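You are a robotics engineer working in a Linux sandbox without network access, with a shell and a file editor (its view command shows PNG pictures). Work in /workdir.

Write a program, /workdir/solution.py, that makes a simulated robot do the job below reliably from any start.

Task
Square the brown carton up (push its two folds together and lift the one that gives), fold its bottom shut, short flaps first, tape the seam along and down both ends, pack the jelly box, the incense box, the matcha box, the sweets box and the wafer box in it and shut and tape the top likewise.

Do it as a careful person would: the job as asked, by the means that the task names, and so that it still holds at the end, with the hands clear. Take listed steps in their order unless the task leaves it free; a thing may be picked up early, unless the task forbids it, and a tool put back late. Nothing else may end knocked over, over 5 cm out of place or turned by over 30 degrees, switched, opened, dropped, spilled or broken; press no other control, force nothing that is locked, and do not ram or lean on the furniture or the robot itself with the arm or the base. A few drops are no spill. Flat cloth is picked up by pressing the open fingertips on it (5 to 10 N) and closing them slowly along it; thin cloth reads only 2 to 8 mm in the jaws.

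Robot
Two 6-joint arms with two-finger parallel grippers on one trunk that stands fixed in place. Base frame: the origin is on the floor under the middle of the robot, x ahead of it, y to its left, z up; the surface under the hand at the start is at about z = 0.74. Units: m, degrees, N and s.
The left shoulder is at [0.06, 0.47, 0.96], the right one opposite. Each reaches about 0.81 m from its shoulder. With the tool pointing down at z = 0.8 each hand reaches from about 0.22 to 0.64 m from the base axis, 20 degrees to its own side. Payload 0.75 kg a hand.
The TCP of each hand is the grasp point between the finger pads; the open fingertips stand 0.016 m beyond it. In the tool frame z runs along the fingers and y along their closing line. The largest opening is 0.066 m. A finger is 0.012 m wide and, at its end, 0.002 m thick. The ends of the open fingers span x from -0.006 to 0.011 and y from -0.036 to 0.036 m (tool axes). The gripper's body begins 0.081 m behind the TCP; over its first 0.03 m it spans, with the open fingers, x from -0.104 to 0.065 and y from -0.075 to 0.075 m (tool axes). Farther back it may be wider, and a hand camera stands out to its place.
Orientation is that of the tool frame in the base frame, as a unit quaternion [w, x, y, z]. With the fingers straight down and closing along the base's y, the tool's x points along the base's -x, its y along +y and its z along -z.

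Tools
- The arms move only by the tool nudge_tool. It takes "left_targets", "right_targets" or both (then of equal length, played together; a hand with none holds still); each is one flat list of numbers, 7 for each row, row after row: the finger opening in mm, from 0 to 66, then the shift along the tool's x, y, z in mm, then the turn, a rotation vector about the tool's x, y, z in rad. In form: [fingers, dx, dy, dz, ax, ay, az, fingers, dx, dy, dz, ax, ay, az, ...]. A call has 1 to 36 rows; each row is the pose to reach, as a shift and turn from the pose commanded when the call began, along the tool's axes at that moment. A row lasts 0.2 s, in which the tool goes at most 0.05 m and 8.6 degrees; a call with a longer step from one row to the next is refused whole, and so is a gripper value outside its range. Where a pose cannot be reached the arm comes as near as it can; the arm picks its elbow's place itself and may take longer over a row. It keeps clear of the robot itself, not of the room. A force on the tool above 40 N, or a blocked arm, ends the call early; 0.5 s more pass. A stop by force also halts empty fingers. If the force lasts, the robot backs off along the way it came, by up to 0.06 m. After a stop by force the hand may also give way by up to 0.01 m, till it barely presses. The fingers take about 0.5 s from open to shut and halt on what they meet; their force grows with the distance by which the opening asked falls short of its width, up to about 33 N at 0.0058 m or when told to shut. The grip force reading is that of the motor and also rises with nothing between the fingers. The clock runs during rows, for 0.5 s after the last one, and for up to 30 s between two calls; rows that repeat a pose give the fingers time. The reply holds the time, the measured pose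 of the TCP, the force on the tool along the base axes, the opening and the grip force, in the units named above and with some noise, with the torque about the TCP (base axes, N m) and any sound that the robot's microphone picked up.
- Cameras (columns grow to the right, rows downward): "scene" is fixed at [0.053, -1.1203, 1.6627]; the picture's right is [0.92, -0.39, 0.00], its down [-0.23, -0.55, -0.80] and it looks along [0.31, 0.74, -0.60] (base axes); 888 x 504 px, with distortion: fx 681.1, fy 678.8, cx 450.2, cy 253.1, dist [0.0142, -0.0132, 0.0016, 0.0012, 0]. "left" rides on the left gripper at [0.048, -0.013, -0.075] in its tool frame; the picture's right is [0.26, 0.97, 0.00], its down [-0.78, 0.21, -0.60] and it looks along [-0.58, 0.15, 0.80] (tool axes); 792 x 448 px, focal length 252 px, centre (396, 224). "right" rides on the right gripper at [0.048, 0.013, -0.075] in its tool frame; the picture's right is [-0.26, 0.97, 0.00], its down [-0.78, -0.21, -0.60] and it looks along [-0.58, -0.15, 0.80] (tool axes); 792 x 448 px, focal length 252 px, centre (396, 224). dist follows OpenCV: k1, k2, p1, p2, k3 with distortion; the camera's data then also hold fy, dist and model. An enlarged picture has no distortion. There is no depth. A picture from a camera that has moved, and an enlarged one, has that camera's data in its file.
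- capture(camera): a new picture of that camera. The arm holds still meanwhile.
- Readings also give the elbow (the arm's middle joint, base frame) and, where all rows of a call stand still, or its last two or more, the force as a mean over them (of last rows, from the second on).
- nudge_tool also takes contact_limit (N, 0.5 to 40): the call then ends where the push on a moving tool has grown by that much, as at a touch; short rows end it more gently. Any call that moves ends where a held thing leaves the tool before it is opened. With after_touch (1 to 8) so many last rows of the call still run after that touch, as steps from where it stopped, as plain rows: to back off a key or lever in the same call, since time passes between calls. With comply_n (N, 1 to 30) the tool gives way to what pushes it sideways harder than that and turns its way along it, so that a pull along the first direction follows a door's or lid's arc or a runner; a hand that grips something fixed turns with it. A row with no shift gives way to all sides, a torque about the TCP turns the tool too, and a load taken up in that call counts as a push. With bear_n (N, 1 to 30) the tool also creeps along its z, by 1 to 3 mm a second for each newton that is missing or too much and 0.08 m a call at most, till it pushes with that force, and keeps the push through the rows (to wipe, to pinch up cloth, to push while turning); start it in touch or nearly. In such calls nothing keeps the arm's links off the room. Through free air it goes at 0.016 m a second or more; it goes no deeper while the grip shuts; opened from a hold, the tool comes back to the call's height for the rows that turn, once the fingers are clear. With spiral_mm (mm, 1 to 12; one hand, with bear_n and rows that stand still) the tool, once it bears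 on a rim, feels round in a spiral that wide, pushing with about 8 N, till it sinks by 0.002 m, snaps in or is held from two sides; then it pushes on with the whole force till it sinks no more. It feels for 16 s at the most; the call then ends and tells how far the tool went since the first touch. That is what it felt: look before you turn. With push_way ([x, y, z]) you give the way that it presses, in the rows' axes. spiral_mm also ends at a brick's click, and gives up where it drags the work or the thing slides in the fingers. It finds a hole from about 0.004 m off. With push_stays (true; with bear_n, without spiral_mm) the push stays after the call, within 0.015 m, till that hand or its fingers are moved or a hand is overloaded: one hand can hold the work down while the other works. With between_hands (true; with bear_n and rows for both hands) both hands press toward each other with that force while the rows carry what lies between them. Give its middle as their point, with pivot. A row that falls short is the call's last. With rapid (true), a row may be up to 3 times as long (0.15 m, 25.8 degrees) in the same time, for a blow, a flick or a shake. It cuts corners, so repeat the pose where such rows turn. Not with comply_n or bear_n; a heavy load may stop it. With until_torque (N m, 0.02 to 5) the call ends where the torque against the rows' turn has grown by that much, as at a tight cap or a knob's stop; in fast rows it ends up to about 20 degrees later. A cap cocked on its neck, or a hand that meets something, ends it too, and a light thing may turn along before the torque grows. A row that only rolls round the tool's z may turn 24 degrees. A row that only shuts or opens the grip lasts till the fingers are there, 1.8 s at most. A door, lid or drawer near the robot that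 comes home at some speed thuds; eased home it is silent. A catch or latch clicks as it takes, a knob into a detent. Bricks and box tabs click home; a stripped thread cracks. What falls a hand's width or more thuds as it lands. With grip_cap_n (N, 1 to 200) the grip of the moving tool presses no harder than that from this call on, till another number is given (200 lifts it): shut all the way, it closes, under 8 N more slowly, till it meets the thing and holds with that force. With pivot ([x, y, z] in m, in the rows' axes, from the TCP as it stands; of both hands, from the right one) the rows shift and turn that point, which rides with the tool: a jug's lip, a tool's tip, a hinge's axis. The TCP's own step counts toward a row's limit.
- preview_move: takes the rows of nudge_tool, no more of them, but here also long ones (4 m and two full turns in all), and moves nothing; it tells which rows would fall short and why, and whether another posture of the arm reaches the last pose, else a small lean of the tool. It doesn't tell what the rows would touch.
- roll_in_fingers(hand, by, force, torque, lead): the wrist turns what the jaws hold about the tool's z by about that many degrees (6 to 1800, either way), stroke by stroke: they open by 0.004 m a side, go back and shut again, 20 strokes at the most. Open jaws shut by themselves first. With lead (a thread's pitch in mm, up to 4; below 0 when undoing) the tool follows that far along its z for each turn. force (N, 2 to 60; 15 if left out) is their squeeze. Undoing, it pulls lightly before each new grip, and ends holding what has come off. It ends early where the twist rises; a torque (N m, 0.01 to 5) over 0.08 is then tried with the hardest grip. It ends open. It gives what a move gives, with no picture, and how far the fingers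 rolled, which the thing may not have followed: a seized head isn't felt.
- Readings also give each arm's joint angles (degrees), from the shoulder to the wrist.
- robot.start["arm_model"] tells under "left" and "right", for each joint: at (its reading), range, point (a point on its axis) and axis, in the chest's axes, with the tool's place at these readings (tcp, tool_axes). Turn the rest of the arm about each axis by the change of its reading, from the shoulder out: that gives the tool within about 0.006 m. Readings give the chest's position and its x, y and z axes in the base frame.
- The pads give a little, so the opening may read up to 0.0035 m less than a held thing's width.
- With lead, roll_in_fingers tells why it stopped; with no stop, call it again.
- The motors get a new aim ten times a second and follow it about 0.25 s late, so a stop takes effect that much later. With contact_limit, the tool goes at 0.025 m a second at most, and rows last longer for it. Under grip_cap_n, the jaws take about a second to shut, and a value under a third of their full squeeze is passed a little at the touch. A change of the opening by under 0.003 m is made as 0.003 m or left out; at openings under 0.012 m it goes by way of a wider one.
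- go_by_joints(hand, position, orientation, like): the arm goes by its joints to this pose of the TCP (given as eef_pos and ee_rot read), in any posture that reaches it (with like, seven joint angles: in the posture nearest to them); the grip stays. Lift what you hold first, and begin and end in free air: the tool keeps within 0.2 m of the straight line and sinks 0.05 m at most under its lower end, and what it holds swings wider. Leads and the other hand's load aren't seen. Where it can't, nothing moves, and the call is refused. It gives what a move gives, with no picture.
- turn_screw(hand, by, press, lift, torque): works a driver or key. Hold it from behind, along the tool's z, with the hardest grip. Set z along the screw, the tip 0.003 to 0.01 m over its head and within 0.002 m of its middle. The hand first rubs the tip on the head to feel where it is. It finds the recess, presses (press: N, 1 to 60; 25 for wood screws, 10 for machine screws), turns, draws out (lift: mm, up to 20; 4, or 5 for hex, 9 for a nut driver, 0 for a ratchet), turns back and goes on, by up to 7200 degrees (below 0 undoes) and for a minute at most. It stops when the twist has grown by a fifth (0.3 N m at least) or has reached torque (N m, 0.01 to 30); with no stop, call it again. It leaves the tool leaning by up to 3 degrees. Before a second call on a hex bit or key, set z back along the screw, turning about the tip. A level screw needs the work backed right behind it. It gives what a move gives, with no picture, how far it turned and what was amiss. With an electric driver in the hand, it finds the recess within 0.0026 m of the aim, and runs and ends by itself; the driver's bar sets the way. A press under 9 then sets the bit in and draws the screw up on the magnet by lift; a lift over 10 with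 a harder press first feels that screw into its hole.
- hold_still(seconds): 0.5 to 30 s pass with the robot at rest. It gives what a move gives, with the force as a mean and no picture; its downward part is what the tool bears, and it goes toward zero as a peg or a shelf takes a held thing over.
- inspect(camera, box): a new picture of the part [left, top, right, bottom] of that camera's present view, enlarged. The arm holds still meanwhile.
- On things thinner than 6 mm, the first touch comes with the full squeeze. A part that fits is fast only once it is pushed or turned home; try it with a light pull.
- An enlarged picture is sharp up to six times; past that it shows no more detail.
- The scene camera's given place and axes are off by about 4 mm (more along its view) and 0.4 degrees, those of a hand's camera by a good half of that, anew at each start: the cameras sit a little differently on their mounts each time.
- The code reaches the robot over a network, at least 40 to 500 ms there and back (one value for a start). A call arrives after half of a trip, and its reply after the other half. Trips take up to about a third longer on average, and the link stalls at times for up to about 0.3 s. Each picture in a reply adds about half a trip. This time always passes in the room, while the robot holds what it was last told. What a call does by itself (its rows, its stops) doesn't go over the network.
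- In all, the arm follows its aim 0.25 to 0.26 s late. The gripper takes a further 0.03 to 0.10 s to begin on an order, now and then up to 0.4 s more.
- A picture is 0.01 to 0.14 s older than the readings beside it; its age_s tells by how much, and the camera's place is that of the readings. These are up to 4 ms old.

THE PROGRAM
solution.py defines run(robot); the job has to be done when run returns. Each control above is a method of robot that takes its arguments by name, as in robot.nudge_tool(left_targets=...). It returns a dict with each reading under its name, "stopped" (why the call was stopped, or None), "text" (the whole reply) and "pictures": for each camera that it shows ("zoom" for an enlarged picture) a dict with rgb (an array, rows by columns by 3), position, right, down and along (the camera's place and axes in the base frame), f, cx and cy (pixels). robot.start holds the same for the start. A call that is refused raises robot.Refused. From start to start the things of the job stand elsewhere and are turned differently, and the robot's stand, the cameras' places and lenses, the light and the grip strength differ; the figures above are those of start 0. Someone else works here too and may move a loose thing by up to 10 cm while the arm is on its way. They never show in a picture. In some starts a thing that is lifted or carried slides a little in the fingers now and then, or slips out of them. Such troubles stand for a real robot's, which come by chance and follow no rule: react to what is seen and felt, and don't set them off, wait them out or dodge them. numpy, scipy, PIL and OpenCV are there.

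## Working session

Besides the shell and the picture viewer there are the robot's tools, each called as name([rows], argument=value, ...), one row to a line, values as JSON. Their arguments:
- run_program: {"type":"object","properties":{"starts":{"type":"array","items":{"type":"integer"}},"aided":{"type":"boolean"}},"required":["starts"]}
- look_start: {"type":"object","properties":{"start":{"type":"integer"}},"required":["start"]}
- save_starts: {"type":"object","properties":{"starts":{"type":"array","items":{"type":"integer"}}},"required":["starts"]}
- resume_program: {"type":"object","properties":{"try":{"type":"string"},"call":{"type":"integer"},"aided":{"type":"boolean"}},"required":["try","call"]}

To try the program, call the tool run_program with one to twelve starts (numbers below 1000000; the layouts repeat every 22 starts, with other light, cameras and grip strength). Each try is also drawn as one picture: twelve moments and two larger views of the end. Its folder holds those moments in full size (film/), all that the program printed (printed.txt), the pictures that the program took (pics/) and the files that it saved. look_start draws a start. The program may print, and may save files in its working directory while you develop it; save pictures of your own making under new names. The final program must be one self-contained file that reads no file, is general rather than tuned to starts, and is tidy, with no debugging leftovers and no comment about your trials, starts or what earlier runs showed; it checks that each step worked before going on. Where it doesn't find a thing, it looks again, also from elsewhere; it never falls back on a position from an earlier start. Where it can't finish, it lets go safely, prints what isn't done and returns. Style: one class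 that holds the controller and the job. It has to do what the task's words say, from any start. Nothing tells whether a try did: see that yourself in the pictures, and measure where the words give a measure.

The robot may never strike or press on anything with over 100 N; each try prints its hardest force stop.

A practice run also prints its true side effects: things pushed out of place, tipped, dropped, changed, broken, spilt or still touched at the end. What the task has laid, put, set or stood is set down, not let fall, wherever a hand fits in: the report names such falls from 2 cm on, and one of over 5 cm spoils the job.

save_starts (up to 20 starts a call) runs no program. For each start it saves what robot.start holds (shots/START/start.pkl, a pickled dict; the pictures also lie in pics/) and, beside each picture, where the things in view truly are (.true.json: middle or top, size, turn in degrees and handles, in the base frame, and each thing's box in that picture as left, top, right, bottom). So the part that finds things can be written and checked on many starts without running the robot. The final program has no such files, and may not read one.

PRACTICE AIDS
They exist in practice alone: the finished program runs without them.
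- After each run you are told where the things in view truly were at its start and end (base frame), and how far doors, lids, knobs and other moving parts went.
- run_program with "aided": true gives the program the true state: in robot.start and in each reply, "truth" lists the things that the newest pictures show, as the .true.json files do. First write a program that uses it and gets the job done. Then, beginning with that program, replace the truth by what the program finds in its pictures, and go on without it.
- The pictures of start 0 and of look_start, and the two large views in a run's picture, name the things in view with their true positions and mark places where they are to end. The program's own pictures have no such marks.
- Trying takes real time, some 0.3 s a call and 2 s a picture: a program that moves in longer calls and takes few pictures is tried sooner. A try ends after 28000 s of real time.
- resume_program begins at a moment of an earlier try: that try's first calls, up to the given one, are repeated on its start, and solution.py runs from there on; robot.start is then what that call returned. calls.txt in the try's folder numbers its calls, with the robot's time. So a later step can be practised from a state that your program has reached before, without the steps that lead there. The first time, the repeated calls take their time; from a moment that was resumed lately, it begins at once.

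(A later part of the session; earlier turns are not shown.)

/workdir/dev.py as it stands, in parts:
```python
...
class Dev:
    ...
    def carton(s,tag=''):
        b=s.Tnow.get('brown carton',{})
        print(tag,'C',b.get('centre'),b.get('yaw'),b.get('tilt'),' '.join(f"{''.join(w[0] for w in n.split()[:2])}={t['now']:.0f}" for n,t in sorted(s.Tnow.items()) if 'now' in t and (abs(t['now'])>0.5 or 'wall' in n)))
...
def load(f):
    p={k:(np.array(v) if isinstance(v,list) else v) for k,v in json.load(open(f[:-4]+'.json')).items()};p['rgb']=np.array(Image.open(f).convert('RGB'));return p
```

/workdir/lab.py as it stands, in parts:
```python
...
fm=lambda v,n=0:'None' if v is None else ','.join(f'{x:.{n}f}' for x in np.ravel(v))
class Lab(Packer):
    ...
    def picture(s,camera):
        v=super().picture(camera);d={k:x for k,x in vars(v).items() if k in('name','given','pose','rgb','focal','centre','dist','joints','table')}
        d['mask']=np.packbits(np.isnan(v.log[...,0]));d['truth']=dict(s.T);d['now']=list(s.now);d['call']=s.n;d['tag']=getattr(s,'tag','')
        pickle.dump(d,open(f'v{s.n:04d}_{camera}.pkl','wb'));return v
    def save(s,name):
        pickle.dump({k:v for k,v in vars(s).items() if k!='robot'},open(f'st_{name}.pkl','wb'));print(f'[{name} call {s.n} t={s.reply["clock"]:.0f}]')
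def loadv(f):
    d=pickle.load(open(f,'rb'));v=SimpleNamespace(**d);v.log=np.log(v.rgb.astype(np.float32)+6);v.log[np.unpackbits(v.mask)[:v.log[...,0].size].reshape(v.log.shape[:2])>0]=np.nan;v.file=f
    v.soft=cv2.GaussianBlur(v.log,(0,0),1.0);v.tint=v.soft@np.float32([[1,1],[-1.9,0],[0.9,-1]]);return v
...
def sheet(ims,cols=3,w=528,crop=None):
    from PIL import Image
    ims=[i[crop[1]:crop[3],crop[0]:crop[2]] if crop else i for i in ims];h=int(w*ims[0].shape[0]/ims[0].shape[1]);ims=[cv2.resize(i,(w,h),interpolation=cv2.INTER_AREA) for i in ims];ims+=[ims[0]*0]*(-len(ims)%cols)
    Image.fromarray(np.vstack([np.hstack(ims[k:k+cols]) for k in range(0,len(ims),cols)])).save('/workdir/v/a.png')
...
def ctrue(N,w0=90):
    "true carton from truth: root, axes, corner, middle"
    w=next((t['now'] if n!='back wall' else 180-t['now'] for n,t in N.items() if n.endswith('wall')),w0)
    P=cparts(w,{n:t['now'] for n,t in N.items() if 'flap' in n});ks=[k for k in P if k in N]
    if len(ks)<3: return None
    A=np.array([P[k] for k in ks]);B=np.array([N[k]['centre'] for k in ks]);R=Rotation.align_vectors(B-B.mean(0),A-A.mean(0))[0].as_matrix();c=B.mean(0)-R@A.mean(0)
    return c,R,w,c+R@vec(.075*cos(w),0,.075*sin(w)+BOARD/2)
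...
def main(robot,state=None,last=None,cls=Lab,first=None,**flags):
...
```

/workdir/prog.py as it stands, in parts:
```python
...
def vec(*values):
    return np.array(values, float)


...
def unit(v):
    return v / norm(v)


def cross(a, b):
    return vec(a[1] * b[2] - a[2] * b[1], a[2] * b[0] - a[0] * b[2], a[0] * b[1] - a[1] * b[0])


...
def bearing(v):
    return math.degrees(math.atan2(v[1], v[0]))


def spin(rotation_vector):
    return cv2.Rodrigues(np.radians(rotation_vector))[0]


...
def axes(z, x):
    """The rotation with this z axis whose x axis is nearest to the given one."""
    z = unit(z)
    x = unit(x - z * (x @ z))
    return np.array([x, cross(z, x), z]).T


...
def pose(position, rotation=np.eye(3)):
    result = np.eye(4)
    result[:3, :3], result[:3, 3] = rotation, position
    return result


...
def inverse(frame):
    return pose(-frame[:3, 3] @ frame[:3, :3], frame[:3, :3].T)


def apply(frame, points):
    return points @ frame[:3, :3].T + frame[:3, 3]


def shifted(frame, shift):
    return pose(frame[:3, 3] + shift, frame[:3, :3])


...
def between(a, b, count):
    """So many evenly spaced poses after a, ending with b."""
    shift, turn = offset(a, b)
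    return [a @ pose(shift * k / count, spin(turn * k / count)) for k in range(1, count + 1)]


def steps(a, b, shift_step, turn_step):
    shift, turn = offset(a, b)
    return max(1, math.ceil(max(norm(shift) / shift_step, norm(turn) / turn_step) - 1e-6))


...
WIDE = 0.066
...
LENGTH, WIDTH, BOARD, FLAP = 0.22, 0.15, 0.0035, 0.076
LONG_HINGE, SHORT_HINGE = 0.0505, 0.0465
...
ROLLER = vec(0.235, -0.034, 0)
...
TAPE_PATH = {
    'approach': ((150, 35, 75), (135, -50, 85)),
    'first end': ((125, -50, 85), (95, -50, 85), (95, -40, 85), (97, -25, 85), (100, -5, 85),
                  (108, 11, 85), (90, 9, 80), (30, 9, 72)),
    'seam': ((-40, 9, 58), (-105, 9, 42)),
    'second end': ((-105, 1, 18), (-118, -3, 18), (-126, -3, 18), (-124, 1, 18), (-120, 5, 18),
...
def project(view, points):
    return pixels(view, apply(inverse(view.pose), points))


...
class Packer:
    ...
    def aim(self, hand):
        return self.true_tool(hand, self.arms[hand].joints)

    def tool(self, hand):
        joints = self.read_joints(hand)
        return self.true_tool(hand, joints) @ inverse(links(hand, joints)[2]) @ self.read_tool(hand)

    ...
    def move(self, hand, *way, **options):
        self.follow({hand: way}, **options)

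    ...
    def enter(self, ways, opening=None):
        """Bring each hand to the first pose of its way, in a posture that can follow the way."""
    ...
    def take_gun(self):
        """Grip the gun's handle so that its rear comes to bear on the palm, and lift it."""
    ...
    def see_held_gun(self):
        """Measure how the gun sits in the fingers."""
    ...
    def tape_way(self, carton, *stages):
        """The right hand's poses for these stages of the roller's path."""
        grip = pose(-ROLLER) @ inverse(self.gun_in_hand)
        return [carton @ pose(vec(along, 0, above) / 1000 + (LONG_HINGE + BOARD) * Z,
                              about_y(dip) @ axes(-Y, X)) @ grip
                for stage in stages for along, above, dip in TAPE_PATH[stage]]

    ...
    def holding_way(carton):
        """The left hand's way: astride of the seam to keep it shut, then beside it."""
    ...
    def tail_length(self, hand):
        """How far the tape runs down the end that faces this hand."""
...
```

```bash
cd /workdir; cat src/f_square.py src/i_pack.py
```

```text
    # ------------------------------------------------------------ squaring the carton up

    def note_lying(self, values):
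        self.lying = values
        self.things['carton'] = lying_carton(values)

    def carton_views(self, hands, target, pitch=50, reach=0.38, spread=0.7):
        return [self.look(hand, target, 42 * SIDE[hand], pitch, reach, spread) for hand in hands]

    def see_lying(self, hands, corners):
        """Find the lying carton again, and how far it is open."""
        others = self.obstacles('carton')
        for reach, spread in (((0.05, 0.05, 20), 0.7), ((0.15, 0.15, 60), 2.0)):
            views = self.carton_views(hands, lying(*self.lying)[:3, 3], 58, 0.4, spread)
            options = []
            for corner in corners:
                _, guess = search(lying_carton, vec(*self.lying[:3], corner), reach, (0.012, 0.012, 5),
                                  views, others)
                options.append(search(lying_carton, guess, (0.012, 0.012, 5), (0.004, 0.004, 1.6),
                                      views, others))
            score, guess = max(options, key=lambda option: option[0])
            found = fit(lying_carton, guess, (0.008, 0.008, 3, 8 if guess[3] > FLAT else 0.01), views,
                        others, (0.012, 0.008, 0.005, 0.003, 0.002))
            if score > 0.25 * len(views) and found.share > 0.5:
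                return self.note_lying(found.values)
        raise RuntimeError('the lying carton was not found')

    def drag_flat(self, goal, press):
        """Slide the flat carton toward x, y, yaw under the open fingers of the right hand.

        It only turns while it slides, so small circles lengthen the way where that is needed.
        """
        spot = vec(0.085, 0, 2 * BOARD)
        start, end = (apply(level(*values[:3]), spot) for values in (self.lying, goal))
        turn = wrap(goal[2] - self.lying[2])
        loops = max(0, math.ceil((abs(turn) * 0.007 - norm(end - start)) / 0.09))
        points = list(np.linspace(start, end, 6))
        points += [end + 0.015 * (heading(angle) - X) for angle in range(45, 360 * loops + 1, 45)]
        lengths = np.cumsum([0] + [norm(b - a) + 1e-4 for a, b in zip(points, points[1:])])
        ways = []
        for facing in range(0, 360, 45):
            way = [tips_at(point - press * Z, leaning(heading(facing + turn * length / lengths[-1]), 0),
                           0.016) for point, length in zip(points, lengths)]
            ways.append([shifted(way[0], 0.06 * Z), *way, shifted(way[-1], 0.06 * Z)])
        way = max(ways, key=lambda way: min(self.entry('right', way[:7] + way[-2:])[0], 10)
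                  + way[1][0, 0] + way[-1][0, 0])
        self.enter({'right': way}, WIDE)
        self.move('right', way[1], speed=0.06)
        self.move('right', *way[2:], speed=0.08)
        self.note_lying(vec(*goal, FLAT))

    @staticmethod
    def anchor_way(flat):
        """The left hand's way to where its shut fingers stand on the table behind the near fold."""
        frame = level(*flat[:3])
        tool = frame @ tips_at(vec(-0.12, 0, 0.002), axes(X * sin(48) - Z * cos(48), -Y), 0.016)
        return [shifted(tool, frame[:3, :3] @ by) for by in (vec(-0.05, 0, 0.1), vec(-0.008, 0, 0.015))] + [tool]

    @staticmethod
    def pusher(flat, corner, ahead, above=0.0):
        """The right hand with its tips at the far fold, or so far ahead, at this corner angle."""
        tips = vec(0.1135 + WIDTH * cos(corner) - ahead, 0, 0.0074 + 0.144 * sin(corner) + above)
        return level(*flat[:3]) @ tips_at(tips, leaning(X, 25), 0.016)

    def bring_flat(self):
        """Slide the flat carton to a place at which both hands get at its folds."""
        goals = [vec(x, y, yaw) for x in (0.41, 0.43, 0.395) for yaw in (-90, -80, -100)
                 for y in (-0.15, -0.135, -0.122)]
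        rooms = [self.room_at_fold(goal) for goal in goals]
        goal = goals[int(np.argmax(np.minimum(rooms, 0.02)))]
        press = 0.003
        for _ in range(8):
            miss = self.lying[:3] - goal
            if norm(miss[:2]) < 0.01 and abs(wrap(miss[2])) < 4:
                return
            before = self.lying
            try:
                self.drag_flat(goal - (0.02 if abs(wrap(miss[2])) > 35 else 0) * X, press)
            except RuntimeError as trouble:
                self.recover(trouble)
                press -= 0.004
            self.see_lying(['right'], [FLAT])
            if norm(((self.lying - before) * (1, 1, 0.002, 0))) < 0.3 * norm(miss * (1, 1, 0.002)):
                press += 0.002
        raise RuntimeError('the flat carton does not slide')

    def room_at_fold(self, flat):
        tool = self.pusher(flat, 0, -0.017)
        return distance(apply(tool, np.concatenate(hand_hulls('right', WIDE))), self.obstacles('carton'))

    def open_flat(self, firmness, farthest):
        """Push the folds together, lift the one that gives and bend it past square to its stop."""
        flat, corner = self.lying, max(self.lying[3] - FLAT, 0)
        anchor, near = self.anchor_way(flat), self.pusher(flat, corner, -0.015)
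        lift = [self.pusher(flat, angle, firmness) for angle in (corner, 5, 10, 20, 30, 45, 60, 75, 86)
                if angle >= corner]
        bend = [self.pusher(flat, angle, np.interp(angle, (115, 130, 165), (0.018, 0.015, -0.002)), -0.002)
                for angle in (100, 115, 130, farthest)]
        bend += [self.pusher(flat, angle, -0.002, -0.002) for angle in (135, 120)]
        away = [self.pusher(flat, 110, -0.002, 0.05), self.pusher(flat, 90, -0.05, 0.09)]
        push = [shifted(near, 0.1 * Z), shifted(near, 0.015 * Z), near]
        self.enter({'left': anchor}, 0)
        self.enter({'right': push + lift + bend + away}, WIDE)
        self.follow({'left': anchor[1:2], 'right': push[1:2]})
        self.follow({'left': anchor[2:], 'right': push[2:]}, speed=0.03, hold=1)
        self.move('right', lift[0], speed=0.03)
        self.move('right', *lift[1:], speed=0.05)
        self.move('left', shifted(anchor[2], 0.02 * Z - 0.05 * heading(flat[2])),
                  shifted(anchor[0], 0.1 * Z - 0.06 * heading(flat[2])))
        self.note_lying(vec(*flat[:3], 90))
        with contextlib.suppress(RuntimeError):
            self.move('right', *bend[:4], speed=0.05, hold=20)
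        self.move('right', *bend[4:], *away, speed=0.08)

    def square_up(self):
        for firmness, farthest in ((0.023, 145), (0.028, 152), (0.02, 158), (0.032, 165), (0.025, 150)):
            if abs(self.lying[3] - 90) < 9:
                return
            try:
                if self.lying[3] < 10:
                    self.bring_flat()
                    if len(self.flats) < 2:
                        self.calibrate(self.lying, 5)
                self.open_flat(firmness, farthest)
            except RuntimeError as trouble:
                self.recover(trouble)
            self.see_lying(HANDS, CORNERS)
        if abs(self.lying[3] - 90) >= 9:
            raise TimeoutError('the carton does not stay square')

    def stand_way(self):
        """The right hand's way that pinches the lying tube's upper wall and stands it on the bench."""
        start, ways = lying(*self.lying), []
        pinch = heading(self.lying[3]) * WIDTH / 2 + vec(0, BOARD / 2, LONG_HINGE)
        for turn, side in itertools.product((180, -180), (X, -X)):
            grips = [pose(pinch + back * Z, axes(-Z * cos(dip) - Y * sin(dip), side))
                     for dip, back in ((28, 0.108), (28, 0.05), (25, 0.005), (3, 0))]
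            goal = BENCH[ON_FLAPS] + (-0.01, 0, turn)
            frames = [shifted(start, 0.03 * Z)]
            frames += [pose((0.41, -0.15, 0.9), about_y(pitch) @ axes(-X, -Y)) for pitch in range(0, 90, 15)]
            frames += [level(*place, 0.9) for place in np.linspace((0.41, -0.15, -90), goal, 7)]
            frames += [level(*goal, ON_FLAPS - 0.001), level(*goal, ON_FLAPS + 0.1)]
            ways.append([start @ grip for grip in grips] + [frame @ grips[-1] for frame in frames])
        return max(ways, key=lambda way: self.entry('right', way)[0])

    def pinch_card(self, *hands):
        for hand in hands:
            self.arms[hand].opening = 0
        self.play({hand: [self.arms[hand].joints] * 4 for hand in hands})
        if not all(0.001 < self.read_opening(hand) < 0.008 for hand in hands):
            raise RuntimeError('the carton is not in the fingers')

    def stand_up(self):
        """Stand the lying tube up, its bottom upward."""
        way = self.stand_way()
        self.go_home('left')
        self.enter({'right': way}, WIDE)
        self.move('right', *way[1:4], speed=0.08)
        self.pinch_card('right')
        self.move('right', *way[4:-2], speed=0.09)
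        self.move('right', way[-2], speed=0.05)
        self.grip('right', 0.03)
        self.move('right', way[-1])
        self.note_standing(ON_FLAPS, vec(*BENCH[ON_FLAPS], 90, 0, 0, 0, 0))

    def set_up_carton(self):
        """Square the carton up and stand it up, from wherever it gets to."""
        for _ in range(4):
            self.square_up()
            before = self.lying
            try:
                self.stand_up()
                return self.see_standing()
            except RuntimeError as trouble:
                self.recover(trouble)
            try:
                self.note_lying(before)
                self.see_lying(HANDS, CORNERS)
            except RuntimeError:
                self.note_standing(ON_FLAPS, vec(0.39, -0.1, -90, 90, 0, 0, 0, 0))
                return self.see_standing()
        raise TimeoutError('the carton could not be stood up')

    # ------------------------------------------------------------ turning over and packing

    @staticmethod
    def at_end(hand, tilt, press):
        """Open fingers against the hand's own end wall, around a point on the carton's axis."""
        out = SIDE[hand] * X
        rotation = leaning(-out, -tilt)
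        return tips_at(out * (0.1145 - press) - 0.003 * rotation[:, 0], rotation, 0.016)

    def turning_way(self, hand, place, roll):
        """A hand's way when the carton is lifted by its ends and rolled over about its length."""
        def at(height, turned, tilt, press=0.01):
            return level(*place, height) @ pose((0, 0, 0), spin(turned * X)) @ self.at_end(hand, tilt, press)
        first, last = at(0.832, 0, 79, -0.02), at(0.829, roll, 98, -0.02)
        return [shifted(first, 0.1 * Z), first, at(0.832, 0, 79), at(0.872, 0, 85),
                *(at(0.955, turned, 90) for turned in np.linspace(0, roll, 7)),
                at(0.869, roll, 98), at(0.829, roll, 98), last, shifted(last, 0.14 * Z)]

    def roll_carton(self):
        """Roll the carton from its open flaps onto its taped bottom."""
        places = [vec(x, y, -90) for y in (-0.09, -0.11, -0.13, -0.15) for x in (0.37, 0.39)]
        self.bring_carton(next((place for place in places if all(
            self.is_open(hand, self.turning_way(hand, place, -180), WIDE, ['carton']) for hand in HANDS)),
            places[-1]))
        ways = {hand: self.turning_way(hand, self.standing[:3], -180) for hand in HANDS}
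        self.enter(ways, WIDE)
        self.stretch(ways, 1, 2)
        self.stretch(ways, 2, 3, speed=0.04)
        self.stretch(ways, 3, 13, speed=0.06, turn=35)
        self.note_standing(UPRIGHT, vec(*self.standing[:3], 90, 0, 0, 0, 0))
        self.stretch(ways, 13, 14, speed=0.04)
        self.stretch(ways, 14)

    def turn_over(self):
        self.persist('turn the carton over', self.roll_carton, lambda: self.height == UPRIGHT)

    def splay_long_flaps(self):
        """Bend both long flaps outward at once, to make room for a hand between them."""
        ways = {}
        for hand, name in zip(HANDS, ('far', 'near')):
            rotation = leaning(-SIDE[hand] * X, -35)
            arc = [self.at_flap(name, angle, rotation, 0.055, -0.008, -SIDE[hand] * 0.01)
                   for angle in (18, 0, -25, -50, -75, -40, -10)]
            ways[hand] = [shifted(arc[0], 0.06 * Z), *arc,
                          shifted(arc[-1], 0.08 * Z + 0.06 * SIDE[hand] * self.carton[:3, 0])]
        self.enter(ways, 0)
        self.stretch(ways, 1, 6, speed=0.05)
        self.wait(3)
        self.expect(near=-30, far=-30)
        self.stretch(ways, 6, speed=0.08)

    def over_floor(self, along, above):
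        """The left hand upright in the carton, its tips so far along it and above its floor."""
        return self.carton @ tips_at(vec(along, -0.008, above - SHORT_HINGE + 0.0015), leaning(-Y, 0))

    def in_carton(self, name):
        """How far along and across the carton a box lies, and how far it is from lying across."""
        box = self.boxes[name]
        return (*apply(inverse(self.carton), box.frame[:3, 3])[:2],
                wrap(box.values[2] - self.standing[2] - 90, 180))

    def is_inside(self, name):
        return name in self.things and self.boxes[name].base > TABLE

    def is_packed(self, name):
        miss = self.in_carton(name)[0] - PACKING[name][0]
        return self.is_inside(name) and abs(miss) < (0.007 if abs(PACKING[name][0]) > 0.05 else 0.012)

    def see_packed(self):
        """Look into the carton from above, and find the boxes in it and those that got lost."""
        hover = self.over_floor(-0.002, 0.195) @ pose((0, 0, 0), about_z(15))
        self.enter({'left': [hover, self.over_floor(0, 0.02)]}, WIDE)
        views = [trace_lines(self.picture('left'))]
        found = search(functools.partial(standing_carton, UPRIGHT), self.standing, (0.1, 0.1, 12),
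                       (0.008, 0.008, 4), views, self.obstacles('carton'), line_scores)[1]
        if not self.is_at(found[:3], 0.012):
            raise RuntimeError('the carton has moved')
        for name, box in list(self.boxes.items()):
            if self.is_inside(name):
                self.spot_box(name, views, box.values, (0.036, 0.06, 30), box.base, [box.size])
            elif name not in self.things:
                any(self.spot_box(name, views, self.standing[:3], (0.06, 0.1, 90), FLOOR + lift)
                    for lift in (0, 0.033))
        lost = [name for name in BOXES if name not in self.things]
        if lost:
            self.find_boxes(*lost)

    def pack_box(self, name):
        """Lay a box across the carton, as near to its place as the hand gets."""
        size, (along, lift) = self.boxes[name].size, PACKING[name]
        grips = [shifted(grip, (size[2] / 2 - 0.014) * Z) for grip in self.box_grips()[:2]]
        grip = next((grip for grip in grips if self.can_hold('left', name, self.boxes[name].values, grip)), None)
        if grip is None:
            self.park_boxes([other for other in BOXES if not self.is_inside(other)])
            return
        if not self.take_box('left', name, grip):
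            return
        self.shift('left', 0.06 * Z, speed=0.1)
        along, rest = np.clip(along, -0.028, 0.028), lift + size[2] - 0.014
        way = [self.over_floor(-0.02, 0.212), self.over_floor(min(along, 0.005), 0.11),
               self.over_floor(along, rest + 0.045), self.over_floor(along, rest + 0.004)]
        self.enter({'left': way})
        self.check_hold('left', name)
        self.picture('left')
        self.move('left', *way[1:3], speed=0.08)
        self.move('left', way[3], speed=0.04, hold=1)
        self.arms['left'].load = []
        self.note_box(name, size, vec(*way[3][:2, 3], self.standing[2] + 90), FLOOR + lift)
        self.grip('left', min(size[1] + 0.007, WIDE), grip_cap_n=200)
        self.move('left', way[2], speed=0.06)
        self.move('left', *way[1::-1])

    def steadying_way(self):
        """The right hand's way to the corner of a long flap, by which it holds the carton still."""
        ways = []
        for name, steep, side in itertools.product(('far', 'near'), (45, 60, 30), (1, -1)):
            out, angle = Y if name == 'far' else -Y, self.flap(name)
            up = Z * cos(angle) - out * sin(angle)
            rotation = axes(-X * cos(steep) - up * sin(steep), side * up)
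            pinch = self.at_flap(name, angle, rotation, 0.05, BOARD / 2, 0.08)
            ways.append([pinch @ pose(-0.07 * Z), pinch])
        return self.best_way('right', ways, 0.04)

    def push_box(self, name):
        """Push a packed box along the floor to its place, at the last by opening the fingers."""
        (along, across, _), goal, size = self.in_carton(name), PACKING[name][0], self.boxes[name].size
        side, rest = np.sign(goal - along), PACKING[name][1] + 0.022
        behind = np.clip(along - side * (size[1] / 2 + 0.018), -0.026, 0.026)
        face = goal - side * (size[1] / 2 + 0.006)
        reach = np.clip(face, -0.023, 0.023)
        steadying = self.steadying_way()
        self.enter({'right': steadying}, 0.04)
        self.move('right', steadying[1], speed=0.06)
        self.pinch_card('right')
        self.arms['left'].opening = 0
        self.move('left', self.over_floor(min(behind, 0.005), 0.11), self.over_floor(behind, rest + 0.045))
        self.move('left', self.over_floor(behind, rest), speed=0.06)
        self.move('left', self.over_floor(reach, rest), speed=0.04)
        for opening in np.linspace(0, min(2 * abs(face - reach), WIDE), 5)[1:]:
            self.grip('left', opening)
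        self.move('left', self.over_floor(reach - side * 0.004, rest + 0.045), speed=0.06)
        self.move('left', self.over_floor(0, 0.11), self.over_floor(-0.02, 0.212))
        self.grip('right', 0.03)
        self.move('right', steadying[0])
        self.note_box(name, size, self.boxes[name].values + (goal - along) * self.carton[:3, 0],
                      self.boxes[name].base)

    def open_top(self):
        self.bring_carton(BENCH[UPRIGHT])
        self.persist('splay the long flaps', self.splay_long_flaps,
                     lambda: max(self.flap('near'), self.flap('far')) < -20)

    def pack(self):
        """Pack the boxes, four side by side and one on top, clear of the flaps' way."""
        self.open_top()
        steps_taken, lost = collections.Counter(), False
        for _ in range(30):
            try:
                if lost:
                    self.see_standing()
                    self.open_top()
                    self.see_packed()
                lost = False
                name = next((name for name in PACKING if not self.is_packed(name)
                             and not (self.is_inside(name) and steps_taken[name] >= 3)), None)
                if name is None:
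                    break
                if self.is_inside(name):
                    steps_taken[name] += 1
                    self.push_box(name)
                else:
                    self.pack_box(name)
                self.see_packed()
            except RuntimeError as trouble:
                self.recover(trouble)
                lost = True
        else:
            raise TimeoutError('not all of the boxes are in the carton')
        for name in BOXES:
            del self.things[name]
```

```bash
cd /workdir
ls runs/078_start1 | head -30; cat > t.py <<'E'
from lab import *
V=[loadv(f'runs/078_start1/v{n:04d}_{h}.pkl') for n,h in((311,'left'),(313,'right'),(644,'left'),(646,'right'),(685,'left'),(687,'right'))]
sheet([v.rgb for v in V],3,528)
E
python3 t.py
```

```text
calls.txt
film
film.png
log.txt
pics
printed.txt
solution.py
st_done.pkl
st_found.pkl
st_over.pkl
st_packed.pkl
st_parked.pkl
st_shut.pkl
st_shut2.pkl
st_stand.pkl
st_taped.pkl
v0005_scene.pkl
v0008_left.pkl
v0010_left.pkl
v0014_left.pkl
v0016_left.pkl
v0020_left.pkl
v0024_left.pkl
v0027_left.pkl
v0031_left.pkl
v0035_left.pkl
v0040_right.pkl
v0042_right.pkl
v0044_right.pkl
v0048_right.pkl
```

View /workdir/v/a.png

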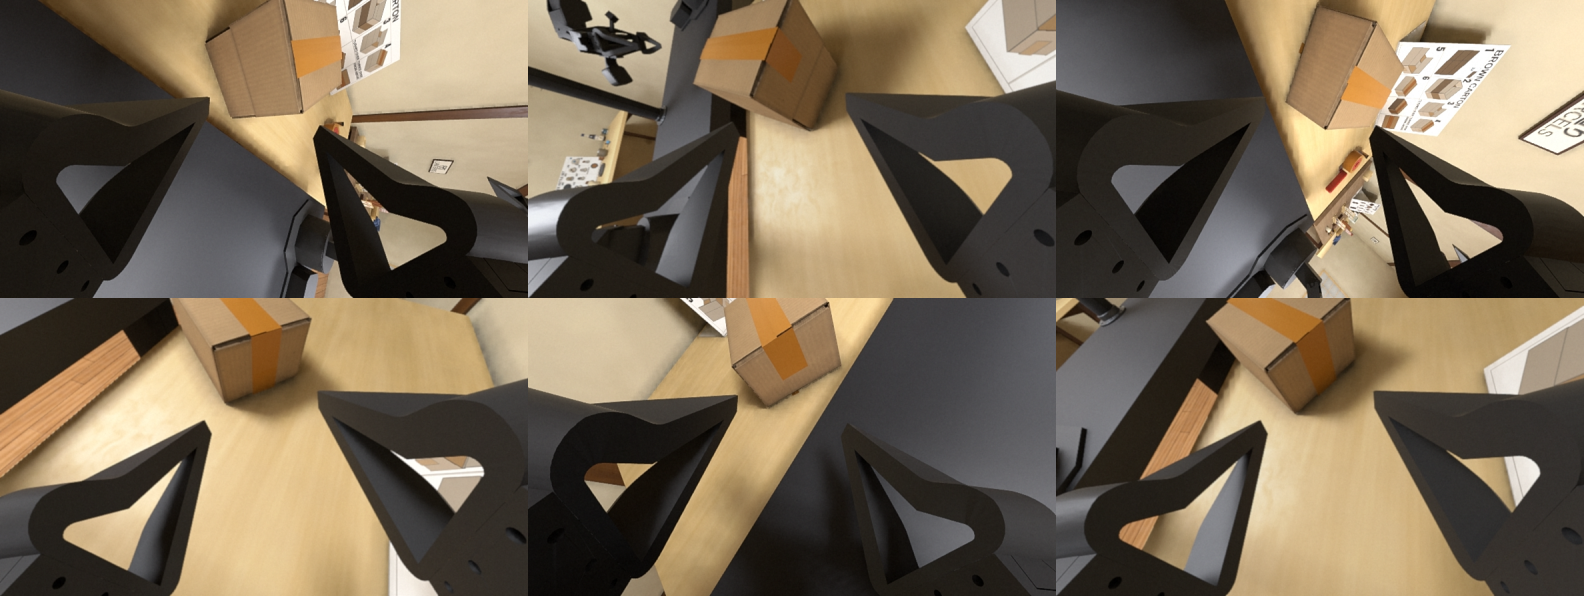

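```bash
cd /workdir; python3 -c "import matplotlib; print(matplotlib.__version__)"; python3 - <<'E'
import pickle
d=pickle.load(open('runs/078_start1/v0687_right.pkl','rb'))
print(list(d['truth']));print(d['truth']['red tape gun']);print(d['truth']['brown carton'])
E
sed -n 276,300p runs/078_start1/calls.txt | cut -c1-150; cat ed.py; tail -5 runs/078_start1/printed.txt | cut -c1-300
```

```text
['jelly box', 'inside', 'incense box', 'matcha box', 'sweets box', 'wafer box', 'back bottom flap', 'back wall', 'front bottom flap', 'left bottom flap', 'right bottom flap', 'left wall', 'right wall', 'back top flap', 'front top flap', 'left top flap', 'right top flap', 'red tape gun', 'brown carton', 'leaflet']
{'name': 'red tape gun', 'centre': [0.459, -0.671, 0.769], 'size': [0.307, 0.125, 0.058], 'yaw': 4.0, 'tilt': 0, 'foot_top_z': [0.74, 0.798], 'handles': [[0.367, -0.695, 0.769]]}
{'name': 'brown carton', 'centre': [0.339, -0.202, 0.792], 'size': [0.22, 0.101, 0.004], 'yaw': 142.0, 'tilt': 89, 'foot_top_z': [0.742, 0.843]}
276 710.4 s capture
277 712.5 s nudge_tool
278 712.5 s capture
279 714.2 s nudge_tool
280 715.6 s nudge_tool
281 717.2 s hold_still
282 720.2 s nudge_tool
283 720.2 s capture
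284 728.7 s nudge_tool
285 731.3 s nudge_tool
286 739.1 s nudge_tool
287 741.5 s nudge_tool
288 741.6 s capture
289 743.6 s nudge_tool
290 751.4 s nudge_tool
291 752.8 s nudge_tool
292 754.0 s nudge_tool
293 756.9 s nudge_tool
294 764.7 s nudge_tool
295 772.5 s nudge_tool
296 776.7 s nudge_tool
297 782.5 s nudge_tool
298 784.1 s nudge_tool
299 784.1 s capture
300 792.8 s nudge_tool
def sub(p,a,b):
    p='/workdir/src/'+p;s=open(p).read();assert s.count(a)==1,(p,a,s.count(a));open(p,'w').write(s.replace(a,b))
def cut(p,a,b,new):
    "replace from a up to (not including) b"
    p='/workdir/src/'+p;s=open(p).read();assert s.count(a)==1,(p,a,s.count(a));i=s.index(a);j=s.index(b,i+len(a)) if b else len(s);open(p,'w').write(s[:i]+new+s[j:])
G,V,C,K,B='a_geometry.py','a_vision.py','b_control.py','c_calibrate.py','e_boxes.py'
The carton is packed and taped. | troubles 3 cpu 136Traceback (most recent call last):
  File "<string>", line 1, in <module>
    import matplotlib; print(matplotlib.__version__)
    ^^^^^^^^^^^^^^^^^
ModuleNotFoundError: No module named 'matplotlib'
```

```bash
cd /workdir; cat > tl.py <<'E'
"tape lab"
from lab import *
def roller(s):
    "true roller centre (along, across, above; mm) and dip in the true carton's frame, and the estimate from the joints"
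    N=s.now;g=N['red tape gun'];c,R,w,m=ctrue(N);u=R[:,0]*np.sign(R[:,0]@s.carton[:3,0]);C=pose(m+(LONG_HINGE+BOARD)*Z,axes(Z,u));B=inverse(C)
    H=apply(B,vec(*g['handles'][0]));v=unit(apply(B,vec(*g['centre']))-H);n=unit(cross(v,vec(-v[2],0,v[0])));x=spin(-10*n)@v;y=cross(n,x)
    P=H+x*ROLLER[0]+y*ROLLER[1];E=inverse(shifted(s.carton,(LONG_HINGE+BOARD)*Z))@s.tool('right')@s.gun_in_hand;A=inverse(shifted(s.carton,(LONG_HINGE+BOARD)*Z))@s.aim('right')@s.gun_in_hand
    d=lambda x:-bearing(x[[0,2]])
    return np.r_[apply(A,ROLLER)*1000,d(A[:3,0]),apply(E,ROLLER)*1000,d(E[:3,0]),P*1000,d(x),apply(inverse(s.carton),m)[0]*1000]
class TL(Lab):
    rec=None
    def call(s,control,**a):
        r=super().call(control,**a)
        if s.rec is not None and control=='nudge_tool': s.heard=' '.join(l for l in r['text'].split('\n') if 'heard' in l)
        return r
    def mark(s): s.rec.append((roller(s),s.heard,s.carton[:3,:3].T@vec(*s.reply['right_ft_force'])));pickle.dump(s.rec,open('rec.pkl','wb'))
    def stepped(s,way,d=0.005,**o):
        for b in way:
            a=s.aim('right');G=s.gun_in_hand@pose(ROLLER);n=steps(a@G,b@G,d,6)
            for t in between(a@G,b@G,n): s.move('right',t@inverse(G),**o);s.mark()
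def plot(recs,box=(-150,150,-75,40),k=5):
    ims=[]
    for rec in recs:
        im=np.full(((box[3]-box[2])*k,(box[1]-box[0])*k,3),255,np.uint8);P=lambda x,z:(int((x-box[0])*k),int((box[3]-z)*k))
        for g in range(-200,200,10): cv2.line(im,P(g,-200),P(g,200),(235,)*3);cv2.line(im,P(-200,g),P(200,g),(235,)*3)
        half=[(113.5,-100),(113.5,-7.5),(110,-7.5),(110,-4),(107,-4),(107,0)];cv2.polylines(im,[np.array([P(*p) for p in half]+[P(-x,z) for x,z in half[::-1]])],False,(150,100,50),2)
        off=[(125.5,-100),(125.5,-7.5),(122,1),(115.5,8.5),(107,12)];cv2.polylines(im,[np.array([P(*p) for p in off]+[P(-x,z) for x,z in off[::-1]])],False,(200,180,150),1)
        for j,col in((0,(120,120,120)),(4,(0,0,255)),(8,(0,150,0))): cv2.polylines(im,[np.array([P(r[j],r[j+2]) for r,*_ in rec])],False,col,1,cv2.LINE_AA)
        for i,(r,h,*_) in enumerate(rec):
            cv2.line(im,P(r[0],r[2]),P(r[8],r[10]),(215,215,215));cv2.circle(im,P(r[4],r[6]),2,(0,0,255),-1)
            cv2.circle(im,P(r[8],r[10]),7 if 'snap' in h else 3,(255,0,0) if 'snap' in h else (255,150,0) if 'rip' in h else (0,150,0),-1)
        ims.append(im)
    sheet(ims,1,ims[0].shape[1])
def table(rec,a,b):
    for i,(r,h,F) in list(enumerate(rec))[a:b]: print(i,'cmd',fm(r[[0,2,3]]),'est',fm(r[[4,6,7]]),'true',fm(r[8:12]),'c',fm(r[12]),'F',fm(F[[0,2]]),h[7:].replace('rip','r'))
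E
cat > solution.py <<'E'
import sys;sys.path.insert(0,'/workdir')
from tl import *
class T(TL):
    def run_gun(s):
        s.take_gun();holding=s.holding_way(s.carton)
        s.enter({'right':s.tape_way(s.carton,*TAPE_PATH)});s.enter({'left':holding},WIDE);s.move('left',holding[1],speed=0.05);s.see_held_gun()
        s.move('right',*s.tape_way(s.carton,'approach'));s.picture('scene');s.save('near');s.rec=[];o=dict(speed=0.03,turn=12)
        s.stepped(s.tape_way(s.carton,'first end'),**o)
        s.move('left',holding[2]);s.arms['left'].opening=0;s.move('left',*holding[3:5],speed=0.08);s.save('top')
        s.stepped(s.tape_way(s.carton,'seam'),0.012,**o);s.stepped(s.tape_way(s.carton,'second end','cut'),**o)
        s.move('right',*s.tape_way(s.carton,'leave'),speed=0.06,turn=20);s.move('left',holding[5]);s.see_held_gun();s.tail_length('left');raise SystemError
def run(robot): main(robot,'078_start1:shut',cls=T)
E
```

```text
(no output)
```

resume_program(try="078_start1", call=255, aided=true)

```text
start 1: the program ran to its end; ended at 843 s after 127 calls; force stops 0; side effects: gift gun is still touched; picture: runs/079_start1/film.png
truly, at the start (base frame, m): jelly box middle [0.301, 0.047, 0.756], turned -133.0 degrees; brown carton inside top [0.488, -0.286, 0.818], turned -90.0 degrees; incense box middle [0.416, -0.061, 0.754], turned -78.0 degrees; matcha box middle [0.611, -0.101, 0.759], turned 85.0 degrees; sweets box middle [0.289, -0.074, 0.756], turned -9.0 degrees; wafer box middle [0.509, 0.037, 0.758], turned 106.0 degrees; brown carton back bottom flap middle [0.443, -0.436, 0.751], turned to 0.0 degrees (shut 90.0, open 0.0); brown carton back wall middle [0.532, -0.436, 0.751], turned to 178.0 degrees (shut 90.0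, open 0.0); brown carton front bottom flap middle [0.444, -0.286, 0.742], turned to 0.0 degrees (shut 90.0, open 0.0); brown carton left bottom flap middle [0.448, -0.251, 0.748], turned to 0.0 degrees (shut 90.0, open 0.0); brown carton right bottom flap middle [0.447, -0.471, 0.744], turned to -0.0 degrees (shut 90.0, open 0.0); brown carton left wall middle [0.533, -0.251, 0.748], turned to 2.0 degrees (shut 90.0, open 0.0); brown carton right wall middle [0.532, -0.472, 0.744], turned to 2.0 degrees (shut 90.0, open 0.0); brown carton back top flap middle [0.621, -0.437, 0.751], turned to 0.0 degrees (shut 90.0, open 0.0); brown carton front top flap middle [0.622, -0.287, 0.742], turned to 0.0 degrees (shut 90.0, open 0.0); brown carton left top flap middle [0.618, -0.252, 0.748], turned to 0.0 degrees (shut 90.0, open 0.0)
truly, at the end (base frame, m): brown carton middle [0.435, -0.074, 0.866], turned 146.0 degrees; jelly box middle [0.363, 0.211, 0.756], turned -90.0 degrees; brown carton inside top [0.392, -0.138, 0.911], turned 146.0 degrees; incense box middle [0.502, 0.212, 0.754], turned -91.0 degrees; matcha box middle [0.434, 0.209, 0.759], turned 90.0 degrees; sweets box middle [0.297, 0.212, 0.756], turned 90.0 degrees; wafer box middle [0.569, 0.211, 0.758], turned 90.0 degrees; red tape gun middle [0.259, -0.036, 1.175], turned -39.0 degrees; brown carton right wall middle [0.297, -0.073, 0.866], turned to 87.5 degrees (shut 90.0, open 0.0); brown carton right bottom flap middle [0.327, -0.096, 0.913], turned to 89.7 degrees (shut 90.0, open 0.0); brown carton right top flap middle [0.297, -0.073, 0.782], turned to -0.0 degrees (shut 90.0, open 0.0); brown carton back bottom flap middle [0.365, -0.166, 0.918], turned to 89.0 degrees (shut 90.0, open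 0.0); brown carton front bottom flap middle [0.414, -0.105, 0.918], turned to 89.3 degrees (shut 90.0, open 0.0); brown carton back wall middle [0.344, -0.198, 0.866], turned to 92.5 degrees (shut 90.0, open 0.0); brown carton left bottom flap middle [0.451, -0.176, 0.913], turned to 89.7 degrees (shut 90.0, open 0.0); brown carton back top flap middle [0.344, -0.197, 0.778], turned to 0.7 degrees (shut 90.0, open 0.0)
truly, parts that move: brown carton back bottom flap turns from 90 (shut) to 0 (open) degrees: 0 at the start, -0.3 to 90.4 on the way, 89 at the end; brown carton back wall turns from 90 (shut) to 0 (open) degrees: 178 at the start, 45 to 178 on the way, 92.5 at the end; brown carton front bottom flap turns from 90 (shut) to 0 (open) degrees: 0 at the start, 0 to 90.3 on the way, 89.3 at the end; brown carton left bottom flap turns from 90 (shut) to 0 (open) degrees: 0 at the start, 0 to 131.6 on the way, 89.7 at the end; brown carton right bottom flap turns from 90 (shut) to 0 (open) degrees: -0 at the start, -0 to 132.1 on the way, 89.7 at the end; brown carton left wall turns from 90 (shut) to 0 (open) degrees: 2 at the start, 2 to 135 on the way, 87.5 at the end; brown carton right wall turns from 90 (shut) to 0 (open) degrees: 2 at the start, 2 to 135 on the way, 87.5 at the end; brown carton back top flap turns from 90 (shut) to 0 (open) degrees: 0 at the start, -2.1 to 0.7 on the way, 0.7 at the end
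SystemError | troubles 0 cpu 9
```

```bash
cd /workdir; grep -v '^ \|Traceback' runs/079_start1/log.txt | cut -c1-150; python3 -c "
from tl import *
r=pickle.load(open('runs/079_start1/rec.pkl','rb'));plot([r]);print(len(r));table(r,4,28);table(r,46,99)"
```

```text
#269 true 383,-142,-39,87,52,89,51,89 err 1,2,-0,0,1,2,-0,2 score 350  
#283 see_held_gun H -24,3,-29 th 44.5 a 0.7 o 21.7 est -22,0,-30 45.0
#288 see_held_gun H -20,-1,-31 th 44.3 a 0.5 o 21.7 est -21,0,-30 44.5
[near call 290 t=740]
[top call 331 t=778]
#379 see_held_gun H -19,-6,-29 th 44.5 a -2.6 o 22.0 est -20,-0,-19 44.5
#382 tail_length left 62
SystemError
84
4 cmd 110,-50,85 est 122,-59,84 true 127,-3,-60,82 c 0 F 12,-0 
5 cmd 105,-50,85 est 120,-59,83 true 128,-4,-60,81 c 0 F 12,-1 
6 cmd 100,-50,85 est 117,-58,83 true 127,-2,-60,80 c 0 F 13,-1 
7 cmd 95,-50,85 est 114,-58,82 true 127,-2,-59,79 c 0 F 13,-2 
8 cmd 95,-45,85 est 113,-56,83 true 128,-4,-57,79 c 0 F 7,-12 
9 cmd 95,-40,85 est 113,-52,83 true 127,-3,-53,79 c 0 F 6,-13 r
10 cmd 96,-36,85 est 113,-48,83 true 128,-3,-49,78 c 0 F 5,-12 
11 cmd 96,-32,85 est 113,-43,83 true 126,-1,-45,79 c 0 F 6,-12 
12 cmd 97,-29,85 est 112,-40,83 true 127,-3,-42,79 c 0 F 4,-12 
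13 cmd 97,-25,85 est 113,-37,83 true 128,-5,-39,79 c 0 F 5,-10 r
14 cmd 98,-21,85 est 113,-33,83 true 127,-5,-35,79 c 0 F 4,-12 
15 cmd 98,-17,85 est 113,-28,83 true 127,-1,-30,79 c -0 F 4,-12 
16 cmd 99,-13,85 est 113,-24,83 true 128,-2,-26,79 c -0 F 3,-13 
17 cmd 99,-9,85 est 112,-19,83 true 126,-2,-21,80 c -0 F 2,-12 
18 cmd 100,-5,85 est 112,-16,83 true 127,-3,-17,80 c -0 F 2,-13 
19 cmd 102,-1,85 est 113,-9,84 true 128,-2,-11,80 c -0 F -3,-11 
20 cmd 104,3,85 est 112,-4,84 true 127,0,-6,80 c -0 F -4,-11 
21 cmd 106,7,85 est 111,2,84 true 124,-1,0,81 c -0 F -4,-11 
22 cmd 108,11,85 est 112,5,85 true 123,-1,3,82 c -0 F -5,-11 
23 cmd 103,11,84 est 112,3,83 true 124,1,2,80 c -0 F 11,3 r
24 cmd 99,10,83 est 112,3,81 true 123,1,2,78 c -0 F 10,3 
25 cmd 94,10,81 est 112,3,79 true 124,1,2,77 c -0 F 12,3 
26 cmd 90,9,80 est 109,3,78 true 124,-1,3,74 c -0 F 10,3 
27 cmd 85,9,79 est 106,4,77 true 121,1,4,73 c -0 F 11,3 
46 cmd -62,9,53 est -61,9,53 true -54,2,12,51 c 1 F 8,-6 
47 cmd -73,9,50 est -72,8,50 true -65,1,12,48 c 1 F 9,-6 
48 cmd -83,9,47 est -82,8,47 true -76,2,12,46 c 1 F 10,-5 
49 cmd -94,9,45 est -93,8,45 true -87,2,12,43 c 1 F 10,-6 
50 cmd -105,9,42 est -105,7,42 true -99,3,12,41 c 1 F 11,-5 
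51 cmd -105,7,36 est -105,7,36 true -100,3,11,35 c 1 F 10,-3 
52 cmd -105,5,30 est -105,6,30 true -99,3,13,29 c 1 F 6,-1 
53 cmd -105,3,24 est -103,6,23 true -98,5,12,22 c 1 F 13,-1 snap, r
54 cmd -105,1,18 est -103,5,17 true -99,4,12,16 c 1 F 11,0 
55 cmd -109,-0,18 est -106,5,17 true -102,6,12,15 c 1 F 14,1 
56 cmd -114,-2,18 est -110,5,16 true -106,4,11,15 c 1 F 14,0 
57 cmd -118,-3,18 est -115,5,16 true -111,5,13,15 c 1 F 13,1 
58 cmd -122,-3,18 est -125,-4,18 true -121,3,3,17 c 1 F 11,-3 
59 cmd -126,-3,18 est -128,-8,18 true -125,3,-3,18 c 1 F 14,-3 
60 cmd -124,1,18 est -128,-10,19 true -125,1,-6,18 c 1 F -16,-6 
61 cmd -122,3,18 est -127,-10,18 true -125,2,-7,18 c 2 F -18,-7 
62 cmd -120,5,18 est -127,-9,19 true -125,4,-7,19 c 2 F -18,-7 
63 cmd -116,7,18 est -125,-7,19 true -125,1,-7,20 c 3 F -20,-7 r
64 cmd -112,9,18 est -122,-6,19 true -124,1,-6,20 c 5 F -20,-6 
65 cmd -108,10,18 est -120,-5,19 true -124,2,-6,20 c 7 F -20,-6 
66 cmd -104,10,18 est -118,-7,19 true -124,3,-8,21 c 7 F -21,-5 
67 cmd -103,8,18 est -117,-8,20 true -126,2,-13,22 c 7 F -20,-6 
68 cmd -102,5,18 est -117,-11,20 true -125,1,-16,22 c 7 F -20,-5 
69 cmd -102,0,18 est -117,-14,20 true -125,2,-17,22 c 7 F -13,-1 
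70 cmd -102,-5,18 est -117,-16,20 true -124,3,-20,22 c 8 F -10,0 
71 cmd -102,-10,18 est -116,-18,20 true -125,3,-23,23 c 8 F -10,2 r
72 cmd -102,-15,18 est -117,-23,20 true -125,2,-26,22 c 8 F -9,2 
73 cmd -102,-19,19 est -116,-29,20 true -125,4,-33,23 c 8 F -19,-5 
74 cmd -102,-23,20 est -116,-33,21 true -126,3,-37,24 c 8 F -15,-7 
75 cmd -103,-27,21 est -116,-37,22 true -125,3,-42,25 c 8 F -20,-5 r
76 cmd -103,-31,22 est -116,-43,23 true -125,4,-48,26 c 8 F -19,-5 
77 cmd -103,-35,23 est -116,-45,24 true -125,2,-50,27 c 8 F -19,-6 
78 cmd -105,-39,25 est -116,-51,27 true -125,3,-55,29 c 8 F -17,-6 
79 cmd -107,-43,28 est -115,-54,29 true -127,3,-60,32 c 8 F -16,-6 
80 cmd -107,-43,32 est -116,-55,33 true -127,3,-59,35 c 8 F -16,-6 
81 cmd -107,-43,36 est -115,-55,37 true -127,2,-60,40 c 8 F -15,-5 
82 cmd -107,-43,41 est -114,-56,42 true -126,1,-59,44 c 8 F -13,-6 
83 cmd -107,-43,46 est -115,-55,47 true -126,1,-58,49 c 8 F -13,-6 
```

View /workdir/v/a.png

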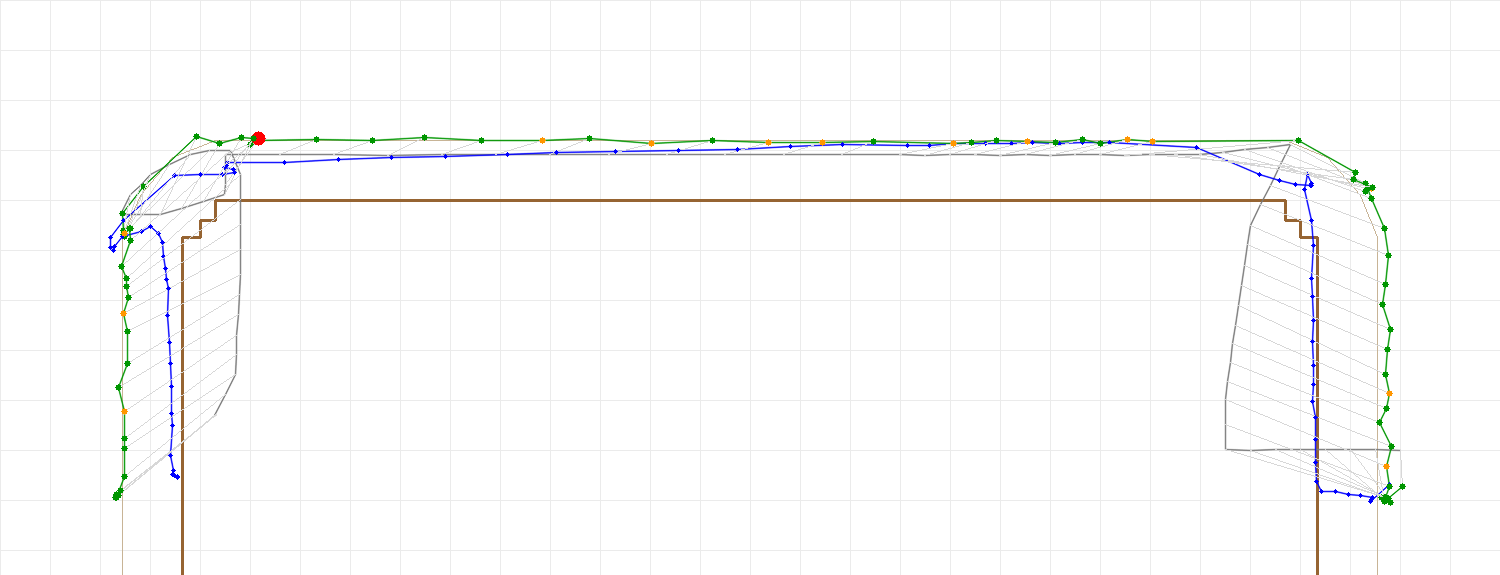

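```bash
cd /workdir; grep 'heard' runs/079_start1/log.txt; cat >> tl.py <<'E'
def tw(s,*pts):
    TAPE_PATH['x']=pts;w=s.tape_way(s.carton,'x');del TAPE_PATH['x'];return w
def zoom(s,name,along=-100,above=-10,half=60):
    from PIL import Image
    v=SimpleNamespace(**s.sv);u=project(v,apply(s.carton,vec(along/1000,0,LONG_HINGE+BOARD+above/1000)))
    r=s.robot.inspect(camera='scene',box=[int(u[0]-half),int(u[1]-half*.7),int(u[0]+half),int(u[1]+half*.7)]);s.n+=1;Image.fromarray(r['pictures']['zoom']['rgb']).save(f'z_{name}.png')
def scene(s): v=s.picture('scene');s.sv=dict(pose=v.pose,focal=v.focal,centre=v.centre,dist=v.dist)
E
cat > solution.py <<'E'
import sys;sys.path.insert(0,'/workdir')
from tl import *
def run(robot):
    sys.stdout=open('log.txt','w',buffering=1)
    s=TL(robot,'079:top');s.rec=[];o=dict(speed=0.03,turn=12);scene(s)
    s.stepped(tw(s,(10,8,60)),0.02,**o);s.stepped(tw(s,(-50,8,10)),0.005,**o);s.picture('left');zoom(s,'a',-50)
    s.stepped(tw(s,(-70,8,40)),0.005,**o);s.picture('left')
    s.stepped(tw(s,(-58,8,40),(-45,8,40),(-90,8,40)),0.005,**o);s.picture('left');zoom(s,'b',-50)
    for d in range(36,5,-4): s.stepped(tw(s,(-90,8,d)),0.005,**o)
    s.picture('left');zoom(s,'c',-50)
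E
```

```text
   !346 heard: snap, rip
   !377 heard: snap
```

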